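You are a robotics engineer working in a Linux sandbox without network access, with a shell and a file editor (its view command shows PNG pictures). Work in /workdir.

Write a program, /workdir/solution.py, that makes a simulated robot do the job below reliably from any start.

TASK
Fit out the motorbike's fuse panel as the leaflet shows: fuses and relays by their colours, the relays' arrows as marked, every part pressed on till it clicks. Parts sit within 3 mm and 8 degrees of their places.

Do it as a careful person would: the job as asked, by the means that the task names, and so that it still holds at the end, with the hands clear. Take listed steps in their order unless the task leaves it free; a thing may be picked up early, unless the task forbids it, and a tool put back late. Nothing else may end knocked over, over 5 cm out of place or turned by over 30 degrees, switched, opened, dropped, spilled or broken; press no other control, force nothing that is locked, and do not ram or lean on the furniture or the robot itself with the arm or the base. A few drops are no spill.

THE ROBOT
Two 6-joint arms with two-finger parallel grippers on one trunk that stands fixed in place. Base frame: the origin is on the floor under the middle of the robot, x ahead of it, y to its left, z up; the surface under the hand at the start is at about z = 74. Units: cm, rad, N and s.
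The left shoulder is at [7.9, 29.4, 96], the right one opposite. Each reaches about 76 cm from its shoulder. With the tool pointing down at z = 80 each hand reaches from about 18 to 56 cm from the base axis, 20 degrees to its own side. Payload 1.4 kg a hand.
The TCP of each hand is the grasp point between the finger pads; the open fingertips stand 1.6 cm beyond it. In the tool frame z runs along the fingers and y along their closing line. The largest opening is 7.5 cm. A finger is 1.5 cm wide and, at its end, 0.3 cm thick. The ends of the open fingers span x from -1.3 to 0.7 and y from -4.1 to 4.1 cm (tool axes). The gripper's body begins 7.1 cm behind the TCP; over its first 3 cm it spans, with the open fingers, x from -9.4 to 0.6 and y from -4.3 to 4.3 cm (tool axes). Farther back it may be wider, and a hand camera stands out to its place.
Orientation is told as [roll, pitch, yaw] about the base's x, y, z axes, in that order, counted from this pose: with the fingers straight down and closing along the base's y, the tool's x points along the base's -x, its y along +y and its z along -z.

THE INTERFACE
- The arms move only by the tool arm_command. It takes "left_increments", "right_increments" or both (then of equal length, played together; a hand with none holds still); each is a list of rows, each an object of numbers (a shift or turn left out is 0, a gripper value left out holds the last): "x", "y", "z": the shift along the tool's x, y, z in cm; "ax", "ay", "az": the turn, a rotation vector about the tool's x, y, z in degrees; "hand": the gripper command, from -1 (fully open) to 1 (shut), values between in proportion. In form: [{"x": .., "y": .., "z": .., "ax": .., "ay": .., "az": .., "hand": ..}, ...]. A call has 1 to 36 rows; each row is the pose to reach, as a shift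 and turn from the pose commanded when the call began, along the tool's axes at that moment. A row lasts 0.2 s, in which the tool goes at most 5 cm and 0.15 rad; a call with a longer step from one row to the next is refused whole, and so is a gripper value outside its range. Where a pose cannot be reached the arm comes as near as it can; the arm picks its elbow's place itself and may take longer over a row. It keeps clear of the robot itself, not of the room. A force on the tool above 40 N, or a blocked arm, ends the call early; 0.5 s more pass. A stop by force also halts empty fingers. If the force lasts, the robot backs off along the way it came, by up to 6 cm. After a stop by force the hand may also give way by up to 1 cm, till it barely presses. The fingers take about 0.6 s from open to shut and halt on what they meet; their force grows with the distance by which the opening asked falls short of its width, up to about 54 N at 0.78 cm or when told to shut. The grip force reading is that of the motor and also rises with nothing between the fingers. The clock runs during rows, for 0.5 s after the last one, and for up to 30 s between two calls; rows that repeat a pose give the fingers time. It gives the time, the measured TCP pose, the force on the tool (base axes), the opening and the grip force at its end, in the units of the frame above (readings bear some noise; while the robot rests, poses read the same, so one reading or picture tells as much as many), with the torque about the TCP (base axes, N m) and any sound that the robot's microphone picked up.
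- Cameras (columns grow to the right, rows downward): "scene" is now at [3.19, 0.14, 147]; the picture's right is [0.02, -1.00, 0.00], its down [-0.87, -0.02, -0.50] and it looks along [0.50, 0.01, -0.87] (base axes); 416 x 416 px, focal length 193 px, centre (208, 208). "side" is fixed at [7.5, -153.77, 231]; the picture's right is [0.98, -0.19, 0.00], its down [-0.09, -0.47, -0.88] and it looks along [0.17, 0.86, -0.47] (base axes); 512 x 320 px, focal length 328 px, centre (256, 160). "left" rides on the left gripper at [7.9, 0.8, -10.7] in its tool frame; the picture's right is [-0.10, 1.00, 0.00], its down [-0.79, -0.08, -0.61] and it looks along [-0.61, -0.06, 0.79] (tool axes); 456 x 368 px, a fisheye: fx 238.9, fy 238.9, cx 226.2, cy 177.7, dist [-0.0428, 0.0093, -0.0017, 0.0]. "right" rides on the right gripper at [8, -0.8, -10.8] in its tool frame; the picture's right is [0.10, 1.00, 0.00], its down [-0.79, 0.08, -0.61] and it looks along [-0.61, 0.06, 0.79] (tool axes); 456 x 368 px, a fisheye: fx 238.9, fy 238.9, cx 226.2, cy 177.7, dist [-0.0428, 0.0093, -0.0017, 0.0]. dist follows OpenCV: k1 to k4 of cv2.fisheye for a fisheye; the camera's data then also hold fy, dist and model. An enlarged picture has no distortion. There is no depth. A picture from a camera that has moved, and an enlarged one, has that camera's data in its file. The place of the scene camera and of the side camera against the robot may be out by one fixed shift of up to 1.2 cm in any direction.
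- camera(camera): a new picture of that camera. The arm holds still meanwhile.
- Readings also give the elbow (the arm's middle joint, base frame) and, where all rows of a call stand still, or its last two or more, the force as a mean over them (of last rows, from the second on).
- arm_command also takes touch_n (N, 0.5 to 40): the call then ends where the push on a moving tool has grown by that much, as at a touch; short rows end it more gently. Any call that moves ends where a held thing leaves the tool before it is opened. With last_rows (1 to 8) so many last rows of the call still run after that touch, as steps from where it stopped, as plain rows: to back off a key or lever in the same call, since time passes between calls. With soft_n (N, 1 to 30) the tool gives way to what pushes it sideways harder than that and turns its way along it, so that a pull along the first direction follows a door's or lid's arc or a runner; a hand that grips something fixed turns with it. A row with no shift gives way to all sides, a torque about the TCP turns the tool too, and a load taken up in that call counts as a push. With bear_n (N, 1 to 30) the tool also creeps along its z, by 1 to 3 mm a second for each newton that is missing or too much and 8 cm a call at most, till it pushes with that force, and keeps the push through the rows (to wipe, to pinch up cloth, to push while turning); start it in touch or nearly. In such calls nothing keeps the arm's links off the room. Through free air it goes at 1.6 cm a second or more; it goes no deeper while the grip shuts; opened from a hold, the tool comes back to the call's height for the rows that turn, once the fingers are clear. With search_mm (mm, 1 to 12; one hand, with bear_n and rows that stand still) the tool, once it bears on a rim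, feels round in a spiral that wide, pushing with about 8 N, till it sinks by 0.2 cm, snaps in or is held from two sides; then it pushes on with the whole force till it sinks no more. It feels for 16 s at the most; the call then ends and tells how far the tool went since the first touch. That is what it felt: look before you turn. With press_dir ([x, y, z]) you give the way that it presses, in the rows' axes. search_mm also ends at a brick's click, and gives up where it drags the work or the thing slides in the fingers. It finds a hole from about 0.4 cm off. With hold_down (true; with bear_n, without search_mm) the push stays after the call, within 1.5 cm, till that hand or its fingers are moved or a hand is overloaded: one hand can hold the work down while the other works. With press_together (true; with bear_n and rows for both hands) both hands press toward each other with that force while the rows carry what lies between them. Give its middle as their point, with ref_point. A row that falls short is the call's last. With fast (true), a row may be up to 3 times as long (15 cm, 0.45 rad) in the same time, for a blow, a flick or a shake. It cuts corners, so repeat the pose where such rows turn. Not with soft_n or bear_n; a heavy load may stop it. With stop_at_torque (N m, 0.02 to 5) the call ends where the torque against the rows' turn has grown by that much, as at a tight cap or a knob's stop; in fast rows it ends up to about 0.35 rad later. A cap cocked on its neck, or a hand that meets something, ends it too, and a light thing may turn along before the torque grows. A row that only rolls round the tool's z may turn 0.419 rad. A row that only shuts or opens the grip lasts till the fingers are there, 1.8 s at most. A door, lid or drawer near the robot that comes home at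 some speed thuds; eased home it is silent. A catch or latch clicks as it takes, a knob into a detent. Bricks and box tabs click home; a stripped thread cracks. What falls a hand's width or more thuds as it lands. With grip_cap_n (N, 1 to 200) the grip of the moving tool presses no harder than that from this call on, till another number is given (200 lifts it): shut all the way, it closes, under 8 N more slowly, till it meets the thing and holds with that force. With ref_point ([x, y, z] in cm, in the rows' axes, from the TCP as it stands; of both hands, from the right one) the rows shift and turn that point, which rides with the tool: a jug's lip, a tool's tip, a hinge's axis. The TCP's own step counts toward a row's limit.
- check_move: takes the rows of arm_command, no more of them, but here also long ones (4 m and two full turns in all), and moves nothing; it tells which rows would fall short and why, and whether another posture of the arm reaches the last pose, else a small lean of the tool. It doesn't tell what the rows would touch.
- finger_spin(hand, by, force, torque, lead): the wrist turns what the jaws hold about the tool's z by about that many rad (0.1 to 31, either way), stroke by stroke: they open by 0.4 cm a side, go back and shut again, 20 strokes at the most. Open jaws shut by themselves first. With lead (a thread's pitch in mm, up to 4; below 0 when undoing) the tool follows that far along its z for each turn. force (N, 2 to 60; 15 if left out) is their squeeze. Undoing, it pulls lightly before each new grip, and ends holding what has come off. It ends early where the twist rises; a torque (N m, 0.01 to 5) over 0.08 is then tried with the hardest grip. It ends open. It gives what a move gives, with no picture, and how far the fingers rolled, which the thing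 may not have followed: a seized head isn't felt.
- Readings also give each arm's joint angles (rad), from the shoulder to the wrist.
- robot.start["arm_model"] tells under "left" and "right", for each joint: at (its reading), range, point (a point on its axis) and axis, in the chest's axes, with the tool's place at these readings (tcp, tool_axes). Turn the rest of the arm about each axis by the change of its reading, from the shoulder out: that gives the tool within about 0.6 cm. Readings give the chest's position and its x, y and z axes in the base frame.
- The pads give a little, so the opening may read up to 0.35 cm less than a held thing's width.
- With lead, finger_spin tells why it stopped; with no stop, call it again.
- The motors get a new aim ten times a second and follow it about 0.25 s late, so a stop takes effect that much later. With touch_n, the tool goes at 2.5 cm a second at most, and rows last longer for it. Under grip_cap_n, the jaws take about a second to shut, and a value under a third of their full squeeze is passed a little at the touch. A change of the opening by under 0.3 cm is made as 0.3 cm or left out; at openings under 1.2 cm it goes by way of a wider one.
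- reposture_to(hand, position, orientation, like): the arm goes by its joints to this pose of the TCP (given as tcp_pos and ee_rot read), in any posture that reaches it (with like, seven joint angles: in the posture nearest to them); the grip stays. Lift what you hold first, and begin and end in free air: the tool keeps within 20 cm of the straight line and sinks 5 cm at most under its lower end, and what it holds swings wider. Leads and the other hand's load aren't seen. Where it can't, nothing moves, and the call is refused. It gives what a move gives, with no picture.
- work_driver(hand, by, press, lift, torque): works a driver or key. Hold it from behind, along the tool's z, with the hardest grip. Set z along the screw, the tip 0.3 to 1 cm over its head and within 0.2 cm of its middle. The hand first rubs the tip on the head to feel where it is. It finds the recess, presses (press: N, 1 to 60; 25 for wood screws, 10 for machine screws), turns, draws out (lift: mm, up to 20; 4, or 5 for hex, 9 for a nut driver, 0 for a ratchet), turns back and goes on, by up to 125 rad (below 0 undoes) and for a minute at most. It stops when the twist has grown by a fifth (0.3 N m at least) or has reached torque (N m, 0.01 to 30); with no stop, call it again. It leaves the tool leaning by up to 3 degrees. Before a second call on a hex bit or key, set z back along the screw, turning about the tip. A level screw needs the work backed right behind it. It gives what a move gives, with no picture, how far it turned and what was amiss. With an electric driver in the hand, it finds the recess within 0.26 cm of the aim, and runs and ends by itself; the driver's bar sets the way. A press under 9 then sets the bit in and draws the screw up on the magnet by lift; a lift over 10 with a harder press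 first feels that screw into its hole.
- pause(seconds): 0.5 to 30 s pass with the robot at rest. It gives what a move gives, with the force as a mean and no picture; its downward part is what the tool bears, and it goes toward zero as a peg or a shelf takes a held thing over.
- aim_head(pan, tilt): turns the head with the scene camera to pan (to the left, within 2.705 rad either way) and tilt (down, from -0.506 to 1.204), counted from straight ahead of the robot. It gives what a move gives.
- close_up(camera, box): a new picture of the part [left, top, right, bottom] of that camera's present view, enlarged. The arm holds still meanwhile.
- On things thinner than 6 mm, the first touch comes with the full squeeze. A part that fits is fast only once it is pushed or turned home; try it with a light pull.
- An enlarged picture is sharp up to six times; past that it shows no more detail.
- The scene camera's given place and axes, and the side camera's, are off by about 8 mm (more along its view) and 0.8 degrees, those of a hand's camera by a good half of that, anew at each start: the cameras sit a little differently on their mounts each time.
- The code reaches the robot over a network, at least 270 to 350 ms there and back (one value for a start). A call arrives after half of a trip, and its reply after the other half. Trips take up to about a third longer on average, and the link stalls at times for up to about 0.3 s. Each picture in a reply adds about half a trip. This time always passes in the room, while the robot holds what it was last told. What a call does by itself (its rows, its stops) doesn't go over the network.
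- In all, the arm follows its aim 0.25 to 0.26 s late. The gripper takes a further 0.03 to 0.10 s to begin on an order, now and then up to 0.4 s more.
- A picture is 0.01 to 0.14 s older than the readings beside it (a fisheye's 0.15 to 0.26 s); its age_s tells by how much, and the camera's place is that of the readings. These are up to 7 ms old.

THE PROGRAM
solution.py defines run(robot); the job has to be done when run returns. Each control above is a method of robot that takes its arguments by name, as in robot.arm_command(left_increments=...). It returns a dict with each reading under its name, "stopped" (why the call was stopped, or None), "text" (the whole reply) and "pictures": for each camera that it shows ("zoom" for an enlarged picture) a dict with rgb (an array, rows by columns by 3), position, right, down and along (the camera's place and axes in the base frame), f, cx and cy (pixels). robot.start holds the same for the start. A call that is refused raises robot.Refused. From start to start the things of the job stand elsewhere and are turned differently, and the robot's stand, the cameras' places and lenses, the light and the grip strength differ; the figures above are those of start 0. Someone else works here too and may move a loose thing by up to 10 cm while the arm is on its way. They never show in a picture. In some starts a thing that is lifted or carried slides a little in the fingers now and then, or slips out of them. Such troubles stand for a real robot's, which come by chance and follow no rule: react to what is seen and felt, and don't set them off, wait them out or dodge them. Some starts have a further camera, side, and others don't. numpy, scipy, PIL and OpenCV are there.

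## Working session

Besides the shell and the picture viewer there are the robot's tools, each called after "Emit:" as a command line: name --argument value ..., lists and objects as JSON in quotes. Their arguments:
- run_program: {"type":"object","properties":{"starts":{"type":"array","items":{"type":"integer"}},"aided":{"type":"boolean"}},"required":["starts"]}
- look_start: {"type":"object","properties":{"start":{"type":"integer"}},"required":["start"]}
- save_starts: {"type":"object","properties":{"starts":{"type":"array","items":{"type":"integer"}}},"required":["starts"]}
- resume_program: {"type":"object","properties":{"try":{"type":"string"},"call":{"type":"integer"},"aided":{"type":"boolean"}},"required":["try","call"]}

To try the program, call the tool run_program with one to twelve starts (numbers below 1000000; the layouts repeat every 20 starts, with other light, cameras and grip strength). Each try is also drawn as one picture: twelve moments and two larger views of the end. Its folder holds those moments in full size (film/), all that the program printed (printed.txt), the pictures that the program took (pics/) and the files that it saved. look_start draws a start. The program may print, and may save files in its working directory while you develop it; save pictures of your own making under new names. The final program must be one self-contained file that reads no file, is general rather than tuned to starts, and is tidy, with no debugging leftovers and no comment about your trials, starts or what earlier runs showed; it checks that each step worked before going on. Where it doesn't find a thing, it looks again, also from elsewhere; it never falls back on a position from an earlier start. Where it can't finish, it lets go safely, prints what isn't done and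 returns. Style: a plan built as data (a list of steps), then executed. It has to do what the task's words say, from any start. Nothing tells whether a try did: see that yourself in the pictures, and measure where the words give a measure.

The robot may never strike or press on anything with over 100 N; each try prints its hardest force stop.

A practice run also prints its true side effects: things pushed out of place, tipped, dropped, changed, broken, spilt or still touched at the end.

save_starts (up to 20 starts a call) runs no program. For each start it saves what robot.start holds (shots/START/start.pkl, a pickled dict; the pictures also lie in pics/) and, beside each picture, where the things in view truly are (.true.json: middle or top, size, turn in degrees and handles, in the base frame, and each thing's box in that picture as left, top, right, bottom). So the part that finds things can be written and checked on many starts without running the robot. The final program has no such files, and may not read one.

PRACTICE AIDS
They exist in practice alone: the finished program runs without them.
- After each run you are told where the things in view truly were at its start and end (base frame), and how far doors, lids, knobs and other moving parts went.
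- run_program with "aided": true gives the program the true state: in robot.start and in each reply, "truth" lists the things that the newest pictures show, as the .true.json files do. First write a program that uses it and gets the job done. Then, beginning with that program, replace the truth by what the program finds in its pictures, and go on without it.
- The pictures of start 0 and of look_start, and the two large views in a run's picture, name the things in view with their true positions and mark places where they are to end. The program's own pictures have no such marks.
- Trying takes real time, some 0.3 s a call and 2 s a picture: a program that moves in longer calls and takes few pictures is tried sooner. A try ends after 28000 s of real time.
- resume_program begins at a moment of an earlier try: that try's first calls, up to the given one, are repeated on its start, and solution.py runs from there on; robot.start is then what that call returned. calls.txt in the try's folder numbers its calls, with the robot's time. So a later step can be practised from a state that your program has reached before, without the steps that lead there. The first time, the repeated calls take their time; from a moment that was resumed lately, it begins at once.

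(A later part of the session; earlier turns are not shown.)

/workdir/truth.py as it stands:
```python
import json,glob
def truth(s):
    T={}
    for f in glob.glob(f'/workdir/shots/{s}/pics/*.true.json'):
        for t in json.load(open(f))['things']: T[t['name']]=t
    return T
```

```bash
cd /workdir && cat src/h_survey.py src/i_plan.py
```

```text
# ---------------------------------------------------------------- finding the loose things

WORK_AREA = level(SQUARE * (26, 37) + (-1, 7), 0)
UPRIGHT = spread((1.5, 1.5, 0.25), (0.5, 0.5, 8))


def greenness(view):
    """How much each pixel has the table's colour."""
    green = chroma(view.rgb) @ HUE[PAINT['green']]
    u = view.project(level(np.mgrid[-22:14, -24:30].reshape(2, -1).T, 0)).round().astype(int)
    x, y = u[((u >= 0) & (u < view.size)).all(1)].T
    return smooth(green / max(np.percentile(green[y, x], 75) if len(x) else 0, 0.02), 0.3, 0.75)


def find_leaflet(view):
    """The leaflet's pose, by the line along which its white foot meets the table."""
    light = view.rgb.mean(2) / np.median(view.rgb)
    green = greenness(view)
    cues = view.but(rgb=np.dstack([green, (1 - green) * smooth(light, 0.9, 1.3)]).astype(np.float32))
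    poses = (shift(np.arange(9, 30, 0.15)[:, None, None] * EX) @ turn(EZ, np.arange(-30, 30, 0.7))).reshape(-1, 4, 4)
    along = np.arange(-32, 32.5, 0.5)
    table, paper = (cues.sample(view.project(apply(poses, along[:, None] * EY + offset))) for offset in (-0.4 * EX, 0.4 * EZ))
    foot = (table[..., 0] - table[..., 1]).clip(0) * paper[..., 1]
    best = foot.sum(1).argmax()
    sums = np.convolve(foot[best], np.ones(int(4 * LEAFLET.high[1])), 'same')
    log('leaflet', sums.max(), deg(poses[best]), along[sums.argmax()])  # dbg
    return poses[best] @ shift(along[sums.argmax()] * EY)


def unexplained(view, paint):
    """A view of how much each pixel looks like a paint where no known thing would."""
    c, light = chroma(view.rgb), view.rgb.mean(2)
    if paint in VIVID:
        cue, alike = smooth(c @ HUE[paint], 0.08, 0.18) * ((c @ HUE[VIVID].T).argmax(2) == VIVID.index(paint)), [paint]
    else:
        green, table = greenness(view), np.zeros(light.shape, np.uint8)
        surely = cv2.erode((green > 0.9).astype(np.uint8), np.ones((9, 9)))
        cv2.fillConvexPoly(table, cv2.convexHull(cv2.findNonZero(surely)) if surely.any() else view.size * (SQUARE > 0), 1)
        cue = table * (1 - green) * (1 - smooth(norm(c, axis=2), 0.06, 0.12)) * smooth(light / np.median(light), 0.3, 1.3)
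        alike = [PAINT[name] for name in ('white', 'grey', 'metal')]
    known = np.zeros(light.shape, np.uint8)
    for shape, T in view.screens[2:]:
        for ends, name, *_ in shape.solids:
            X = apply(inv(view.camera) @ T, ends.reshape(-1, 3))
            if X[:, 2].min() > 1 and (PAINT[name] in alike or name == 'hidden' and shape is not PANEL):
                cv2.fillConvexPoly(known, cv2.convexHull(view.pixel(X).round().astype(np.int32)), 2)
            elif shape is PANEL and name == 'dark' and paint not in VIVID:
                cv2.fillConvexPoly(known, cv2.convexHull(view.pixel(X).round().astype(np.int32)), 1)
    known = cv2.dilate(known, np.ones((5, 5)))
    cue *= np.choose(known, [1, smooth(light / np.median(light), 0.9, 1.3), 0])
    cv2.imwrite('/tmp/cue%d.png' % paint, 255 * cue) if VERBOSE else 0  # dbg
    return view.but(rgb=np.dstack([cue] * 3).astype(np.float32))


def likely_places(cues, shape, count):
    """The points at which the strongest patches of a shape's size would lie."""
    size = min(shape.span, 3) * cues.f / cues.camera[2, 3] / 2.5
    blob = cv2.GaussianBlur(cues.rgb[..., 0], (0, 0), size)
    y, x = np.nonzero((blob == cv2.dilate(blob, np.ones((int(3 * size) | 1,) * 2))) & (blob > 0.04))
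    eye, rays = cues.camera[:3, 3], cues.ray(np.c_[x, y][np.argsort(-blob[y, x])]) @ cues.camera[:3, :3].T
    depth = np.min([thing.cast(apply(inv(T), eye), rays @ T[:3, :3])[0] for thing, T in cues.screens], 0)
    X = eye + rays * (np.minimum(depth, 200) + (shape.high - shape.low).min() / 2 / rays[:, 2])[:, None]
    return X[(X[:, 2] < 8) & (np.abs(X[:, :2] - (-1, 9)) < (28, 40)).all(1)][:count]


class Surveyor(Bench):
    """Keeps track of the fixtures and the parts with the head camera, and with the hands' where that fails."""

    def screened(self, view, arm=None):
        """A view of the head or of an arm, with all known things as its screens."""
        arms = self.other(arm).things() + arm.things()[:2] if arm else self.arms[0].things() + self.arms[1].things()
        return view.but(screens=self.things() + arms)

    def find_fixtures(self, view):
        self.fixtures['leaflet'] = LEAFLET, find_leaflet(view)
        for name, (shape, around, radius) in FIXTURES.items():
            old = self.fixtures.pop(name, None)
            clear = self.screened(view)
            if not old or recognise(clear, shape, [(0, old[1])], spread(0.1, 0.5))[0] < 0.35:
                poses = shift((*around, 0)) @ turn(EZ, np.arange(-45, 46, 3))
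                score, T = recognise(clear, shape, candidates(clear, shape, poses, radius, 4, 4 * shape.span + 30), UPRIGHT)
                log('fixture', name, score, deg(T))  # dbg
                old = (shape, shift(-T[2, 3] * EZ) @ T) if score > 0.2 else old
            if old:
                self.fixtures[name] = old

    def spot(self, view, part, least, arm=None):
        """Search a view for a part."""
        view, doubt = self.screened(view, arm), spread(0.6, 10, shift(part.shape.middle))
        cues = unexplained(view, part.shape.paint[0])
        for X in likely_places(cues, part.shape, 5):
            guesses = candidates(view, part.shape, part.lying(X, range(0, 360, 18)), 0.5 + part.shape.span / 2, 3, 40)
            score, T = recognise(view, part.shape, guesses, doubt)
            cover = cues.patches(part.shape, T)[0].mean() if score else 0
            score *= smooth(cover, 0, 0.4) * 0.6 ** sum(norm(X - place) < 2.5 for place in part.missed_at)
            log('  place', part.name, X, score, cover, T[:3, 2]) if VERBOSE and score > .05 else 0  # dbg
            if score > least:
                least, part.belief = score, Belief(T, doubt)
        log('spot', part.name, least, part.middle if part.belief else None)  # dbg

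    def survey(self, wanted=None):
        """Bring what is known of the loose things up to date with the head camera."""
        self.park(*self.arms)
        view = self.overview(WORK_AREA)
        self.find_fixtures(view)
        loose = [part for part in self.parts.values() if not part.seated and not part.hand]
        for part in [part for part in loose if part.belief]:
            old, part.belief = part.belief, None
            if recognise(self.screened(view), part.shape, [(0, old.T)], spread(0.25, 2, shift(part.shape.middle)))[0] > 0.3:
                part.belief = old
        loose.sort(key=lambda part: (part.shape.paint[0] not in VIVID, part.name == 'flasher can', -part.shape.span))
        for least, part in itertools.product((0.5, 0.12), loose):
            if not part.belief:
                self.spot(view, part, 0.12 if part is wanted else least)
        show('survey', view, *self.things()[3:], gains=self.gains)  # dbg

    def stand(self, X, arms, toward=EZ, distances=(17, 22, 28), but=None, beside=None):
        """Bring one of the arms to where its camera sees a point, from about one of the given directions.

        The other arm is parked, unless the view is taken beside it.
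        """
        turns = aimed(*(self.rng.uniform(lo, hi, 2500) for lo, hi in ((-150, 150), (0, 85), (-180, 180))))
        options, others = [], beside.things() if beside else []
        for arm, distance in itertools.product(arms, distances):
            poses = arm.standpoints(X, distance, turns)
            q, margin = arm.reach(poses)
            eyes = (poses @ arm.eye)[:, :3, 3]
            astray = norm(unit(eyes - X)[:, None] - unit(toward).reshape(-1, 3), axis=2).min(1)
            cost = (6 * astray ** 2 + shortfall(margin, 0.08, 0.4) + distance / 7 + 0.25 * np.abs(q - arm.q).max(1)
                    + 0.6 * poses[:, 2, 2] + norm(X[:2] - arm.base[:2, 3]) / 15)
            i = np.argsort(cost)[:min(300, np.isfinite(cost).sum())]
            cost[i] += shortfall(arm.room(q[i], self.things() + others), 2.0, 3.0)
            cost[i] += 4 * blocked(X, unit(eyes[i] - X), distance, self.things(but=but) + others)
            options += [(cost[k], arm, poses[k]) for k in i if np.isfinite(cost[k])]
        if not options:
            raise Trouble('no hand can get a view')
        _, arm, T = min(options, key=lambda option: option[0])
        if not beside:
            self.park(self.other(arm))
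        self.go(arm, T)
        self.link.call('pause', seconds=0.5)
        return arm

    def locate(self, part):
        """Find a part with the head camera, or else with the hands' cameras from above and behind what may hide it."""
        self.survey(part)
        for x, y in ((8, 14), (-12, 18), (-16, -8), (8, -12), (-4, 0), (-10, 36)):
            if part.belief:
                return
            X = np.array([x, y, 0.0]) + self.rng.uniform(-2, 2, 3) * (1, 1, 0)
            arm = self.stand(X, self.arms, EZ + 0.15 * EX, (32, 38))
            view = arm.view(X, 15)
            self.spot(view, part, 0.15, arm)
            show('search', view, *self.things()[3:])  # dbg
        if not part.belief:
            raise Trouble(f'the {part.name} is nowhere to be seen')

    def examine(self, part):
        """Look closely at a part and at what is near it, from two sides, to learn how they lie."""
        X = part.middle
        arm = self.stand(X, self.arms, but=part)
        view = arm.view(X, part.shape.span + 2, self.things(arm, part)[2:])
        score = self.identify(view, part, 1.8, 0.55)
        show('examine', view, (part.shape, part.pose))  # dbg
        if score < 0.25:
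            part.missed_at.append(X)
            part.belief = None
            raise Trouble(f'the {part.name} is not where it was seen')
        if part.arrow is not None:
            part.arrow = np.zeros(4)
            part.read_arrow(view)
        self.examine_neighbours(arm, part)
        top = part.pose[:3, 2]
        side = top if not part.arrow_known and abs(top[2]) < 0.8 else (X - view.camera[:3, 3]) * (1, 1, 0)
        self.look(self.stand(part.middle, [arm], unit(side) + 1.2 * EZ, but=part), part, 0.7, 0.05)

    def identify(self, view, part, radius, enough):
        """Work out anew how a part lies: at rest in one of its ways or, if none fits well enough, leaning."""
        X, centre = part.middle, shift(part.shape.middle)
        guesses = candidates(view, part.shape, part.lying(X, range(0, 360, 12)), radius, 8)
        score, T = recognise(view, part.shape, guesses, spread(0.8, 10, centre))
        log('identify', part.name, score, T[:3, 2])  # dbg
        if score < enough:
            leaning = part.lying(X, [0], pose(Rotation.random(1200, self.rng).as_matrix()))
            other = recognise(view, part.shape, candidates(view, part.shape, leaning, radius, 12), spread(0.8, 12, centre))
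            log('  leaning', other[0], other[1][:3, 2])  # dbg
            score, T = other if other[0] > score + 0.03 else (score, T)
        if score > 0.25:
            part.belief = Belief(T, spread(0.6, 5, centre)).after(view, part.shape, 0.2, 0.1)[0]
        return score

    def examine_neighbours(self, arm, part):
        X, reach = part.middle[None], [part.shape.span + 5]
        stands = [name for name in FIXTURES if name in self.fixtures
                  and self.fixtures[name][0].gap(apply(inv(self.fixtures[name][1]), X), reach) < reach]
        parts = [p for p in self.parts.values() if p.belief and not p.seated and p is not part
                 and p.shape.gap(apply(inv(p.pose), X), reach) < reach]
        if stands or parts:
            view = arm.view(part.middle, reach[0] + 4)
            for other in parts:
                self.identify(view.but(screens=view.screens + self.things(arm, other)[2:]), other, 1.2, 0.35)
            for name in stands:
                shape, T = self.fixtures.pop(name)
                fit = best_fit(self.screened(view, arm), shape, T, spread((0.4, 0.4, 0.03), (0.1, 0.1, 1.5)), 0.6)
                log('stand', name, fit.score, deg(inv(T) @ fit.T))  # dbg
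                self.fixtures[name] = shape, fit.T if fit.score > 0.35 else T
            show('neighbours', view, *self.things()[3:])  # dbg

    def look(self, arm, part, radius, doubt=0.12):
        """Check with a hand's camera that a part lies where it is believed to, and refine that belief."""
        view = arm.view(part.middle, part.shape.span + radius + 0.4, self.things(arm, part)[2:])
        prior = part.belief.moved(more=spread(doubt, 0.6, shift(part.shape.middle)))
        belief, fit = prior.after(view, part.shape, radius, 0.04)
        log('look', part.name, fit.score, int(fit.length), agreement(view, part.shape, fit.T), apply(belief.T, part.shape.middle), deg(inv(part.belief.T) @ belief.T)); show('look', view, (part.shape, fit.T))  # dbg
        if fit.score * agreement(view, part.shape, fit.T) < 0.2:
            raise Trouble(f'the {part.name} is not where it was seen')
        part.belief = belief
        if part.arrow is not None:
            part.read_arrow(view)


# ---------------------------------------------------------------- choosing grasps and where the hands meet

PLAY = 0.4


def by_width(widths, measure):
    """Apply measure(width, indices) to the grasps of each opening."""
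    out = np.zeros(len(widths))
    for width in np.unique(widths):
        i = np.flatnonzero(widths == width)
        out[i] = measure(width, i)
    return out


def apart(G, width, poses, widths, lenient=0.0):
    """The cost of one hand's being at the grasp G and another at each of the poses, both opening a little.

    Hands that close along the same line need more room, since one could shut on the other's fingers.
    """
    def gap(balls, T, other):
        return clearance(apply(T, balls[:, :3]), balls[:, 3], [(fingers_shape(other, PLAY), np.eye(4)), (WRIST, np.eye(4))], 0.7)

    def measure(other, i):
        T = inv(G) @ poses[i]
        out = gap(hand_balls(other, PLAY, 0.5), T, width)
        free = out > 0
        out[free] = np.minimum(out[free], gap(hand_balls(width, PLAY, 0.5), inv(T[free]), other))
        return out

    poses, widths = np.array(poses), np.array(widths)
    wrists = apply(inv(G) @ poses, (-4.4, 0, -12))
    out, i = np.full(len(poses), -1.0), np.flatnonzero(norm(wrists - (-4.4, 0, -12), axis=1) > 8)
    out[i] = by_width(widths[i], lambda other, k: measure(other, i[k]))
    return 1.5 + 2 * shortfall(out + lenient - 0.25 * (poses[:, :3, 1] @ G[:3, 1]) ** 2, 0.1, 0.4)


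class Planner(Surveyor):
    """Works out by which hands and grasps a part gets from where it is to its seat."""

    def stance(self, arm, poses, widths, things, away, least, floor):
        """The cost of the hand's being at each pose with its fingers nearly shut, and of its way out by away."""
        (q, margin), (back, margin2) = arm.reach(poses), arm.reach(away)
        cost = 1.5 * shortfall(np.minimum(margin, margin2), 0.05, 0.4)
        for angles, others, lo, hi in ((q, things[:1], floor, floor + 0.1), (q, things[1:], least, 1.0),
                                       ((2 * q + back) / 3, things[1:], least, 0), (back, things[1:], 0.4, 0)):
            i = np.flatnonzero(np.isfinite(cost))
            gap = by_width(widths[i], lambda width, k: arm.room(angles[i[k]], others, hand_balls(width, 0, 0.5)))
            cost[i] += 1.5 * shortfall(gap, lo, max(hi, lo + 1e-3))
        return cost

    def picking(self, arm, part):
        """The cost of picking a part up by each of its grasps."""
        g = part.grasps
        poses = part.pose @ g.poses
        lean = np.degrees(np.arccos(-poses[:, 2, 2].clip(-1, 1)))
        thin = part.shape.span < 2
        cost = np.where(lean < 55, (lean / (25 if thin else 35)) ** 2 + g.costs * (2 if thin else 1), np.inf)
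        i = np.flatnonzero(np.isfinite(cost))
        cost[i] += self.stance(arm, poses[i], g.widths[i], self.things(but=part), poses[i] @ shift(-4 * EZ), 0.2,
                               -0.15 if thin else 0.3)
        return cost

    def placing(self, arm, part, grasps, widths):
        """The cost of seating a part that is held by each of some grasps, and the best of its twins for that."""
        lean = np.degrees(np.arccos(-grasps[:, 2, 2].clip(-1, 1)))
        i = np.flatnonzero(lean < 50)
        costs = np.full((len(part.twins), len(grasps)), np.inf)
        for cost, twin in zip(costs, part.twins):
            poses = part.seat @ twin @ grasps[i]
            cost[i] = (lean[i] / 25) ** 2 + self.stance(arm, poses, widths[i], self.things(but=part),
                                                        shift((part.entry + 2) * EZ) @ poses, 0.12, 0) / 2
        return costs.min(0), part.twins[costs.argmin(0)]

    def resting(self, part):
        """A pose of the tool at which a held part lies on a free stretch of the table, or is just above it."""
        arm, count = part.hand, 6000
        places = self.rng.uniform((-20, -20, 0), (12, 30, 0), (count, 3))
        ways = self.rng.integers(len(part.rests), size=count)
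        poses = shift(places) @ turn(EZ, self.rng.uniform(0, 360, count)) @ part.rests[ways] @ shift(-part.shape.middle)
        corners, poses = apply(poses, part.corners), poses @ inv(part.belief.T)
        balls = hand_balls(arm.width + 2 * PLAY, 0, 0.5)
        lowest, hand = corners[..., 2].min(1), (apply(poses, balls[:, :3])[..., 2] - balls[:, 3]).min(1) - 0.1
        lift = shift(-np.minimum(lowest, hand)[:, None] * EZ)
        poses, corners, drop = lift @ poses, apply(lift, corners), np.maximum(lowest - hand, 0)
        cost = (shortfall(1.5 - drop, 0, 1.5) + drop + (np.abs(part.rests[ways, 2, 2]) > 0.5) + poses[:, 2, 2]
                + 2 * shortfall(clearance(corners, np.zeros(corners.shape[1]), self.things()[1:], 4), 1, 4)
                + norm(places - (-10, 0, 0), axis=1) / 15 + shortfall(arm.reach(poses)[1], 0.05, 0.3))
        i = np.argsort(cost)[:300]
        cost[i] += self.stance(arm, poses[i], np.full(len(i), arm.width), self.things(), shift(4 * EZ) @ poses[i], 0.5, -0.1)
        if not np.isfinite(cost[i].min()):
            raise Trouble(f'there is no room to lay the {part.name} down')
        return poses[i[cost[i].argmin()]]

    def meeting(self, giver, G, taker, H):
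        """A pose for a part, low over the table, at which one hand can hold it by G and the other come to H."""
        rng = np.random.default_rng(2)
        poses = pose(Rotation.random(5000, rng).as_matrix(), rng.uniform((-18, -14, 10), (-2, 14, 26), (5000, 3)))
        things = self.things(but=giver.held)
        for size in (0.25, 0.12, 0):
            (a, margin), (b, margin2), (c, margin3) = (arm.reach(poses @ T) for arm, T in
                                                       ((giver, G), (taker, H), (taker, H @ shift(-6 * EZ))))
            cost = (sum(shortfall(m, 0.06, 0.5) for m in (margin, margin2, margin3)) + poses[:, 2, 3] / 15
                    + norm(poses[:, :2, 3] - (-11, 2), axis=1) / 25 + 0.1 * np.abs(a - giver.q).max(1))
            i = np.argsort(cost)[:min(60, np.isfinite(cost).sum())]
            for arm, q in ((giver, a), (taker, b), (taker, c)):
                cost[i] += shortfall(arm.room(q[i], things, hand_balls(3.5)), 2.0, 3.0)
            i = [k for k in i[np.argsort(cost[i])][:12] if np.isfinite(cost[k])
                 and taker.room(b[k], giver.things(a[k])[2:], hand_balls(3.5)) > 1.5
                 and giver.room(a[k], taker.things(b[k])[2:], hand_balls(3.5)) > 1.5]
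            if not i:
                return None
            steps = rng.normal(size=(len(i), 60, 6)) * size * (10, 10, 10, 1, 1, 1) * (np.arange(60) > 0)[:, None]
            best, poses = poses[i[0]], (poses[i, None] @ twist(steps)).reshape(-1, 4, 4)
        return best

    def chain(self, part):
        """The cheapest list of holds, each an arm with a grasp and its width, that ends at the part's seat."""
        g = part.grasps
        ends = {arm: self.placing(arm, part, g.poses, g.widths)[0] + 2 * g.costs for arm in self.arms}
        if part.hand:
            starts = [(0.0, (part.hand, inv(part.belief.T), part.hand.width))]
            direct = self.placing(part.hand, part, inv(part.belief.T)[None], np.array([part.hand.width]))[0][0]
            options = [(direct, [starts[0][1]])]
        else:
            starts, options = [], []
            for arm in self.arms:
                cost = self.picking(arm, part)
                k = np.argmin(cost + ends[arm])
                options.append((cost[k] + ends[arm][k] - g.costs[k], [(arm, g.poses[k], g.widths[k])]))
                starts += [(cost[k], (arm, g.poses[k], g.widths[k])) for k in np.argsort(cost)[:45] if np.isfinite(cost[k])]
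        for arm in self.arms:
            last = [k for k in np.argsort(ends[arm])[:40] if np.isfinite(ends[arm][k])]
            sources = [s for s in starts if s[1][0] is not arm]
            options += [(cost + total, [hold, (arm, g.poses[k], g.widths[k])])
                        for cost, hold in sources for total, k in self.passes(g, hold, last, ends[arm])]
        if min(cost for cost, _ in options) > 5:
            options += self.detours(g, starts, ends)
        options.sort(key=lambda option: option[0])
        for cost, holds in options[:14]:
            if np.isfinite(cost) and all(self.meeting(a[0], a[1], b[0], b[1]) is not None for a, b in zip(holds, holds[1:])):
                log('chain', part.name, cost, [(h[0].name, (np.round(h[1][:3, 2], 1) + 0).tolist(), (np.round(h[1][:3, 1], 1) + 0).tolist(), np.round(apply(h[1], (0.11, 0, TIP)), 1).tolist()) for h in holds])  # dbg
                return holds
        return None

    @staticmethod
    def passes(g, hold, takers, ahead):
        """The two best of some grasps to take a part over from a hold, each with its cost and that which lies ahead."""
        takers = np.array(takers, int)
        cost = ahead[takers] + apart(hold[1], hold[2], g.poses[takers], g.widths[takers])
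        return [(cost[k], takers[k]) for k in np.argsort(cost)[:2] if np.isfinite(cost[k])]

    def detours(self, g, starts, ends):
        """Chains in which the other hand holds the part for a while and gives it back."""
        options, middles = [], np.flatnonzero(g.leans % 90 == 0)
        for arm in self.arms:
            last = [k for k in np.argsort(ends[arm])[:16] if np.isfinite(ends[arm][k])]
            sources = sorted((s for s in starts if s[1][0] is arm), key=lambda s: s[0])[:25]
            ahead, then = np.full(len(g.poses), np.inf), np.zeros(len(g.poses), int)
            for k in last if sources else []:
                cost = ends[arm][k] + apart(g.poses[k], g.widths[k], g.poses[middles], g.widths[middles]) + g.costs[middles]
                better = cost < ahead[middles]
                ahead[middles[better]], then[middles[better]] = cost[better], k
            takers = [k for k in np.argsort(ahead)[:80] if np.isfinite(ahead[k])]
            options += [(cost + total, [hold, (self.other(arm), g.poses[k], g.widths[k]), (arm, g.poses[then[k]], g.widths[then[k]])])
                        for cost, hold in sources for total, k in self.passes(g, hold, takers, ahead)]
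        return options
```

```bash
cd /workdir && cat src/j_skills.py src/k_run.py; cat offline.py t_all.py t_why.py
```

```text
# ---------------------------------------------------------------- picking, passing on and pressing home

GIVE = 0.02  # cm by which an arm bends under each newton without its readings showing it
HARDEST = 33


class Fitter(Planner):
    """Does the work, and checks each step by eye or by feel."""

    def inspect(self, part, radius=0.4):
        """Measure with a hand's own camera how it holds a part, which may have slid."""
        arm = part.hand
        if not part.gripped:
            raise Trouble(f'the {part.name} has slipped out')
        view = arm.view(part.middle, part.shape.span + 1.0).seen_from(arm.pose)
        pads = inv(part.belief.T) @ shift(0.5 * EZ)
        belief, fit = part.belief.moved(more=spread((0.1, 0.01, 0.1), (0.3, 2, 0.3), pads)).after(view, part.shape, radius)
        if fit.score < 0.45:
            slid = part.belief.moved(more=spread((0.5, 0.02, 0.5), (0.5, 20, 0.5), pads))
            turned = part.belief.T @ pads @ turn(EY, np.arange(-60, 61, 5)) @ inv(pads)
            trials = [slid.after(view, part.shape, 0.4, start=T) for _, T in candidates(view, part.shape, turned, 1.0, 6, 80)]
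            best = max(trials, key=lambda trial: trial[1].score)
            log('  slid?', fit.score, best[1].score)  # dbg
            belief, fit = best if best[1].score > fit.score + 0.06 else (belief, fit)
        log('inspect', part.name, fit.score, int(fit.length), agreement(view, part.shape, fit.T), deg(part.belief.T @ inv(belief.T)), arm.width); show('inspect', view, (part.shape, fit.T))  # dbg
        if fit.score < 0.2:
            raise Trouble(f'the {part.name} is not made out in the {arm.name} hand')
        part.belief = belief
        if part.arrow is not None:
            part.read_arrow(view)

    def close_on(self, arm, part, width):
        """Shut the fingers on a part and check that they have met it."""
        arm.grip(0)
        log('shut', arm.name, arm.width, width, np.array(arm.reading('contact_force')))  # dbg
        if not -min(0.4, 0.6 * width) < arm.width - width < 0.25:
            raise Trouble(f'the {arm.name} hand missed the {part.name}')

    def take(self, arm, part, T):
        """Note that an arm now holds a part that was at the pose T, square between its fingers."""
        held = inv(arm.pose) @ T
        across = held[1, :3] if part.name == 'flasher can' else np.eye(3)[np.abs(held[1, :3]).argmax()]
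        across = unit(across * (1, 1, 0)) * np.sign(across @ held[1, :3])
        square = pose(Rotation.align_vectors([EY], [held[:3, :3] @ across])[0].as_matrix())
        middle = apply(held, part.shape.middle)
        held = shift(middle * (1, 0, 1)) @ square @ shift(-middle) @ held
        part.belief = Belief(held, spread((0.12, 0.03, 0.12), (1.0, 3, 1.0), inv(held) @ shift(0.5 * EZ)))
        if part.hand:
            part.hand.held = None
        part.hand, part.width, arm.held = arm, arm.width, part

    def release(self, part):
        arm = part.hand
        part.belief = Belief(part.pose, spread(0.3, 3))
        part.hand = arm.held = None
        arm.grip(max(arm.width + 2 * PLAY, 1.3))
        arm.slide(shift(5 * EZ) @ arm.pose, 0.8)

    def pick(self, part, arm, G, width):
        """Pick a part up from where it lies."""
        self.park(self.other(arm))
        start = part.pose
        room = arm.room(arm.reach(start @ G)[0], self.things(but=part)[1:], hand_balls(width))
        arm.grip(max(width + 2 * np.clip(room / 2, 0.15, 0.7), 1.3))
        over = TIP - apply(inv(G), part.corners)[:, 2].min()
        self.go(arm, start @ G @ shift(-(over + 2.5) * EZ))
        for back, radius, within in ((over + 2.5, 0.7, 0.3), (over + 0.6, 0.3, 0.08)):
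            arm.settle(self.aim(part, start, G) @ shift(-back * EZ), within)
            self.look(arm, part, radius)
        T = self.aim(part, start, G)
        arm.settle(T @ shift(-(over + 0.3) * EZ))
        if apply(T, TIP * EZ)[2] < 0.25:
            T = shift(-0.1 * EZ) @ T
        arm.slide(T, 0.7)
        log('down', deg(inv(T) @ arm.pose), np.array(arm.reading('contact_force')))  # dbg
        arm.settle(T, 0.06, tries=2)
        log('settled', deg(inv(T) @ arm.pose), np.array(arm.reading('contact_force')))  # dbg
        self.close_on(arm, part, width)
        self.take(arm, part, part.pose)
        arm.slide(shift(4 * EZ) @ arm.pose, 0.8)
        self.inspect(part)

    @staticmethod
    def aim(part, planned, G):
        """The tool's pose for a grasp that was planned when the part was believed at another pose."""
        turns = turn(EZ, np.arange(4) * 90) if part.arrow is not None else np.eye(4)[None]
        poses = part.pose @ turns
        return poses[np.argmin(degrees_between(planned, poses))] @ G

    def pass_on(self, part, taker, H, width):
        """Hand a part to the other hand, which takes it by the grasp H."""
        giver, planned = part.hand, part.belief.T
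        place = self.meeting(giver, inv(planned), taker, H)
        if place is None:
            raise Trouble(f'the hands find no place to pass the {part.name}')
        self.park(taker)
        self.go(giver, place @ inv(planned))
        self.inspect(part)
        if not np.isfinite(apart(inv(part.belief.T), giver.width, [inv(part.pose) @ self.aim(part, place, H)], [width], 0.08)):
            raise Trouble(f'the {part.name} has slid in the {giver.name} hand')
        taker.grip(max(width + 2 * PLAY, 1.3))
        over = TIP - apply(inv(H), part.corners)[:, 2].min()
        self.go(taker, self.aim(part, place, H) @ shift(-(over + 3.5) * EZ))
        other = Belief(giver.pose, spread(0.4, 1.2))
        for back, radius in ((over + 1.8, 0.8), (over + 0.5, 0.3), (None, 0.2)):
            other, seen = self.sight_hands(part, taker, other, radius)
            T = seen @ inv(part.pose) @ self.aim(part, place, H)
            if back:
                taker.settle(T @ shift(-back * EZ), 0.1 * back)
        taker.settle(T @ shift(-(over + 0.3) * EZ))
        taker.slide(T, 0.5)
        log('in', deg(inv(T) @ taker.pose), np.array(taker.reading('contact_force')))  # dbg
        taker.settle(T, 0.06, tries=2)
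        log('settled', deg(inv(T) @ taker.pose), np.array(taker.reading('contact_force')))  # dbg
        before = giver.pose
        self.close_on(taker, part, width)
        self.take(taker, part, seen @ inv(before @ part.belief.T) @ part.pose)
        giver.grip(max(giver.width + 2 * PLAY, 1.3))
        giver.slide(giver.pose @ shift(-6 * EZ), 0.8)
        self.inspect(part)
        self.park(giver)

    def sight_hands(self, part, taker, other, radius):
        """Refine where the giving hand is for the taking one by both their cameras; also gives the part's pose."""
        giver, fingers = part.hand, fingers_shape(taker.width)
        tips = other.moved(more=spread(0.03, 0.1)).inverse().moved(right=taker.pose)
        view = giver.view(apply(giver.pose @ tips.T, (-0.7, 0, -0.5)), 3.5 + radius, [(part.shape, part.pose)])
        view = view.seen_from(giver.pose)
        after, fit = tips.after(view, fingers, radius)
        log('tips', fit.score, int(fit.length), deg(inv(tips.T) @ after.T)); show('tips', view, (fingers, fit.T))  # dbg
        other = (after if fit.score > 0.45 and fit.length > 200 else tips).moved(right=inv(taker.pose)).inverse()
        prior = other.moved(right=part.belief.T, more=part.belief.cov)
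        view = taker.view(apply(prior.T, part.shape.middle), part.shape.span + radius + 0.6,
                          [(fingers_shape(giver.width), other.T)])
        belief, fit = prior.after(view, part.shape, radius)
        log('offer', fit.score, int(fit.length), agreement(view, part.shape, fit.T), deg(inv(prior.T) @ belief.T)); show('offer', view, (part.shape, fit.T))  # dbg
        if fit.score * agreement(view, part.shape, fit.T) < 0.15:
            raise Trouble(f'the {taker.name} hand does not see the {part.name} that it is to take')
        return Belief(belief.T @ inv(part.belief.T), other.cov), belief.T

    def lay_down(self, part):
        """Put a held part on a free stretch of the table."""
        arm, T = part.hand, self.resting(part)
        self.park(self.other(arm))
        self.go(arm, shift(4 * EZ) @ T)
        arm.slide(T, 0.7)
        self.release(part)

    def socket(self, arm, part):
        """A view of a part's socket, and the panel's pose as it seems to the arm in its present posture."""
        X = part.seat[:3, 3]
        view = arm.view(X, 8, [(p.shape, p.pose) for p in self.parts.values() if p.seated or p is part])
        fit = best_fit(view, PANEL, np.eye(4), spread(0.3, 1, shift(X)), 0.5, spacing=9)
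        log('socket', fit.score, apply(fit.T, X) - X, deg(fit.T)[3:]); show('socket', view, (PANEL, fit.T))  # dbg
        if fit.score < 0.35:
            raise Trouble('the socket is not made out')
        return view, fit.T

    def press(self, arm, home, rim):
        """Push the tool down toward a pose till there is a click, and ease off. Tells how far above it that ended.

        The push also ends at the hardest force, or at a lesser one while the tool is still higher than the rim.
        """
        lag, self.link.heard = inv(arm.read) @ arm.command, ''
        for _ in range(30):
            height = arm.pose[2, 3] - home[2, 3]
            left = height + GIVE * max(arm.push, 0)
            log('  press', deg(inv(home) @ arm.pose), left, np.array(arm.reading('contact_force')), arm.width)  # dbg
            if self.clicked or arm.push > (12 if left > rim else HARDEST) or left < -0.6:
                break
            aside = untwist(inv(arm.pose) @ shift(height * EZ) @ home)
            arm.slide(shift(-(0.22 if arm.push < 8 or arm.push > 28 else 0.35) * EZ) @ arm.pose @ twist(0.6 * aside))
        for _ in range(2):
            up = shift(GIVE * max(arm.push, 0) * arm.shoulder[2, :3])
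            arm.step(inv(arm.command) @ up @ arm.read @ lag, 0.5)
        log('  eased', deg(inv(home) @ arm.pose), np.array(arm.reading('contact_force')), self.link.heard)  # dbg
        return left

    @property
    def clicked(self):
        return 'snap' in self.link.heard or 'click' in self.link.heard

    def insert(self, part):
        """Bring a held part over its socket and press it in."""
        arm = part.hand
        twin = self.placing(arm, part, inv(part.belief.T)[None], np.array([arm.width]))[1][0]
        seat = part.seat @ twin
        self.park(self.other(arm))
        self.go(arm, shift((part.entry + 3.5) * EZ) @ seat @ inv(part.belief.T))
        arm.slide(shift((part.entry + 0.9) * EZ) @ seat @ inv(part.belief.T))
        before = part.belief.T
        self.inspect(part)
        if degrees_between(before, part.belief.T) > 10 or not part.arrow_known:
            raise Trouble(f'the {part.name} is not held as it should be')
        home = self.socket(arm, part)[1] @ seat @ inv(part.belief.T)
        arm.settle(shift((part.entry + 0.25) * EZ) @ home, 0.03, part.belief.T[:3, 3], 6)
        checkpoint(self, 'hover ' + part.name)  # dbg
        left = self.press(arm, home, part.rim)
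        if not self.clicked and left > part.rim:
            arm.slide(shift(1.0 * EZ) @ arm.pose)
            raise Trouble(f'the {part.name} did not find its socket')
        self.release(part)
        self.check(arm, part, seat)

    def check(self, arm, part, seat):
        """See how a part sits in its socket; it counts as seated if it has clicked and is neither high nor askew."""
        arm.grip(6)
        view, panel = self.socket(arm, part)
        view = view.but(screens=[s for s in view.screens if s[0] is not part.shape] + [(PANEL, panel)]).seen_from(panel)
        doubt = spread((0.08, 0.08, 0.6), 3)
        fit = max((Fit(view, part.shape, seat, doubt, 7, shift(z * EZ) @ seat, 4) for z in np.arange(0, part.entry + 0.3, 0.2)),
                  key=lambda fit: fit.score)
        off = untwist(inv(seat) @ fit.T)
        log('check', part.name, fit.score, int(fit.length), deg(inv(seat) @ fit.T), self.clicked); show('check', view, (part.shape, fit.T))  # dbg
        part.belief = Belief(fit.T, spread(0.1, 1))
        part.seated = self.clicked and (fit.score < 0.35 or norm(off[:3]) < 0.3 and norm(off[3:]) < 0.12)
        part.entered = not part.seated and fit.score > 0.3 and norm(off[:2]) < 0.3 and off[2] < part.entry

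    def press_home(self, part):
        """Press on a part that stands in its socket, with shut fingertips."""
        seat = min(part.seat @ part.twins, key=lambda T: degrees_between(T, part.pose))
        turns = aimed(*(self.rng.uniform(lo, hi, 400) for lo, hi in ((-180, 180), (0, 30), (-180, 180))))
        poses = seat @ shift(part.shape.high[2] * EZ) @ turns @ shift(-np.array([FINGER[0, 1:3].mean(), 0, TIP]))
        costs = np.array([self.stance(arm, poses, np.zeros(len(poses)), self.things(but=part), shift(4 * EZ) @ poses, 0.2, 0)
                          + 15 * (1 + poses[:, 2, 2]) + np.abs(poses[:, 0, 1]) for arm in self.arms])
        a, k = np.unravel_index(costs.argmin(), costs.shape)
        arm, part.entered = self.arms[a], False
        self.park(self.other(arm))
        arm.grip(0)
        self.go(arm, shift((part.entry + 3) * EZ) @ poses[k])
        home = self.socket(arm, part)[1] @ poses[k]
        arm.settle(shift((part.pose[2, 3] - seat[2, 3] + 0.4) * EZ) @ home, 0.05, TIP * EZ)
        self.press(arm, home, part.entry + 1)
        arm.slide(shift(5 * EZ) @ arm.pose)
        self.check(arm, part, seat)
        part.entered = False

    def advance(self, part):
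        """Take a part one step nearer to its seat."""
        if part.entered:
            return self.press_home(part)
        if not part.hand:
            self.locate(part)
            self.examine(part)
        holds = self.chain(part)
        if not holds and part.hand:
            self.lay_down(part)
        elif not holds:
            raise Trouble(f'the {part.name} cannot be grasped as it lies')
        elif not part.hand:
            self.pick(part, *holds[0])
        elif len(holds) > 1:
            self.pass_on(part, *holds[1])
        else:
            self.insert(part)

    def recover(self):
        """After a trouble, note what has been dropped and get the hands out of tight places."""
        for arm in sorted(self.arms, key=lambda arm: arm.held is not None):
            if arm.held and not arm.held.gripped:
                arm.held.hand = arm.held.belief = arm.held = None
            if not arm.held:
                arm.grip(max(arm.width + 2 * PLAY, 1.3))
            if arm.room(arm.q, self.things(arm)) < 2:
                arm.slide(shift(3 * EZ) @ arm.pose if arm.held else arm.pose @ shift(-5 * EZ), 0.8)

    def fit(self, name):
        """Get a part into its seat, trying again after troubles."""
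        part, trouble, troubles = self.parts[name], None, 0
        for _ in range(30):
            try:
                if trouble:
                    self.recover()
                trouble = None
                self.advance(part)
            except Trouble as error:
                log('TROUBLE', error)  # dbg
                trouble, troubles = error, troubles + 1
            if part.seated:
                log('SEATED', name); checkpoint(self, name)  # dbg
                return
            if troubles > TRIES:
                break
        raise trouble or Trouble(f'the {name} does not click')

    def ready(self, side):
        self.calibrate(self.arms[side == 'right'])

    def let_go(self):
        """Lay down what is still held and take the hands away."""
        self.recover()
        for arm in self.arms:
            if arm.held:
                self.lay_down(arm.held)
        self.park(*self.arms)


# ---------------------------------------------------------------- the job

TRIES = 7
TRIES = 3  # dbg

# The steps in the leaflet's order: what is done, and the skill that does it with its arguments.
PLAN = [('find the panel', Fitter.find_panel, ()),
        ('find the loose things', Fitter.survey, ()),
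        ('calibrate the left arm', Fitter.ready, ('left',)),
        ('calibrate the right arm', Fitter.ready, ('right',))]
PLAN += [(f'fit the {name}', Fitter.fit, (name,))
         for name in ('blue relay', 'white relay', 'flasher can', 'ignition unit',
                      'yellow fuse', 'green fuse', 'red fuse', 'blue fuse', 'lid')]


def run(robot):
    fitter, steps = Fitter(robot), list(PLAN)
    return dev_run(fitter, steps)  # dbg
    try:
        while steps:
            _, skill, arguments = steps[0]
            skill(fitter, *arguments)
            steps.pop(0)
    except Trouble as trouble:
        print(f'Stopped because {trouble}. Not done: {", ".join(step[0] for step in steps)}.')
    try:
        fitter.let_go()
    except Trouble as trouble:
        print(f'The hands are not clear because {trouble}.')
from lib import *
import lib
from truth import truth
NAMES={'white relay':'white relay','blue relay':'blue relay','flasher can':'flasher can','ignition unit':'red ignition unit','lid':'clear fuse lid',**{c+' fuse':c+' blade fuse' for c in FUSE_Y}}
def bench(s,flip=0,leaf=None):
    b=restore('/workdir/runs/012_start20/ck_068_cal.pkl'); T=truth(s); P=np.array([*np.array(T['fuse stand']['centre'][:2])+(14.3,-11.6),74]); t=true_parts(b,s)
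    b.ground=[(TABLE,np.eye(4)),(SHELF,shift(-P)),(PANEL,np.eye(4))]; b.parts=make_parts()
    for a in b.arms: a.base=shift(-P)@a.shoulder; a.errors[:]=0; a.eye=a.mount
    b.fixtures={'leaflet':(LEAFLET,shift(({0:14.85,1:18.9,6:18,12:17.7}.get(s,18),0,0))),'board':(FIXTURES['board'][0],shift((14.5,36,0)))}
    for n in('fuse stand','relay stand','flasher stand'):
        if n in t: b.fixtures[n]=(FIXTURES[n][0],shift(t[n]['at']*(1,1,0))@turn(EZ,t[n]['yaw']+90))
    for k,n in NAMES.items():
        if n not in t: continue
        p=b.parts[k]; X=t[n]['at']; yaw=t[n]['yaw']
        if k=='lid': R=turn(EZ,yaw+90)
        elif X[2]>3.3: R=turn(EZ,yaw+90)
        else:
            R=p.rests[0]; z=R[:3,2]; R=turn(EZ,yaw+180*flip+(90 if k=='ignition unit' else 0)-np.degrees(np.arctan2(z[1],z[0])))@R
        p.belief=Belief(shift(X)@R@shift(-p.shape.middle),np.eye(6))
    return b
from offline import *
import sys
for s in eval(sys.argv[1]):
    row=[]
    for flip in(0,1):
        b=bench(s,flip); r=[]
        for k in [a[2][0] for a in PLAN[4:]]:
            p=b.parts[k]
            if not p.belief: r.append('   ?  '); continue
            got=[]; lib.log=lambda *a:got.append(a)
            h=b.chain(p); r.append('%4.1f/%d'%(got[-1][2],len(h)) if h else ' -%s-  '%('P' if not any(np.isfinite(b.picking(a,p)).any() for a in b.arms) else 'C'))
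            p.belief=Belief(p.seat,np.eye(6)); p.seated=True
        row.append(' '.join(r))
    print('%2d'%s,' | '.join(row),flush=True)
from offline import *
import sys,collections
cases=[(1,0,'red fuse'),(1,0,'blue fuse'),(1,1,'blue relay'),(1,1,'white relay'),(3,0,'blue relay'),(4,0,'green fuse'),(4,0,'blue fuse'),(6,0,'white relay'),(6,0,'flasher can'),(6,0,'ignition unit'),(7,0,'blue fuse'),(8,0,'green fuse'),(9,0,'blue fuse'),(10,0,'flasher can'),(11,0,'white relay'),(11,0,'flasher can'),(12,0,'flasher can'),(13,0,'flasher can'),(15,0,'blue relay'),(16,0,'white relay'),(16,1,'flasher can'),(19,0,'white relay'),(19,0,'flasher can')]
for s,flip,k in cases:
    b=bench(s,flip)
    for n in [a[2][0] for a in PLAN[4:]]:
        if n==k: break
        b.parts[n].belief=Belief(b.parts[n].seat,np.eye(6))
    p=b.parts[k]; g=p.grasps; poses=p.pose@g.poses; ok=poses[:,2,2]<-0.57
    names=['table','shelf','panel']+list(b.fixtures)+[n for n,q in b.parts.items() if q.belief and q is not p]
    out=[]
    for a in b.arms:
        q,m=a.reach(poses); m2=a.reach(poses@shift(-4*EZ))[1]; i=np.flatnonzero(ok&(np.minimum(m,m2)>.05))
        if not len(i): out.append('unreach'); continue
        gaps=np.array([by_width(g.widths[i],lambda w,kk:a.room(q[i[kk]],[th],hand_balls(w,0,.5))) for th in b.things(but=p)]); gaps[0]+=.35 if p.shape.span<2 else -.1
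        best=gaps.min(0).argmax(); out.append('%d reach, %d free, best %.2f %s'%(len(i),(gaps.min(0)>.2).sum(),gaps.min(0).max(),names[gaps[:,best].argmin()]))
    print(s,k,p.middle.round(1),'base',(p.middle-b.ground[1][1][:3,3])[:2].round(0),'axis %.0f'%np.degrees(np.arctan2(p.pose[1,2],p.pose[0,2])),out)
```

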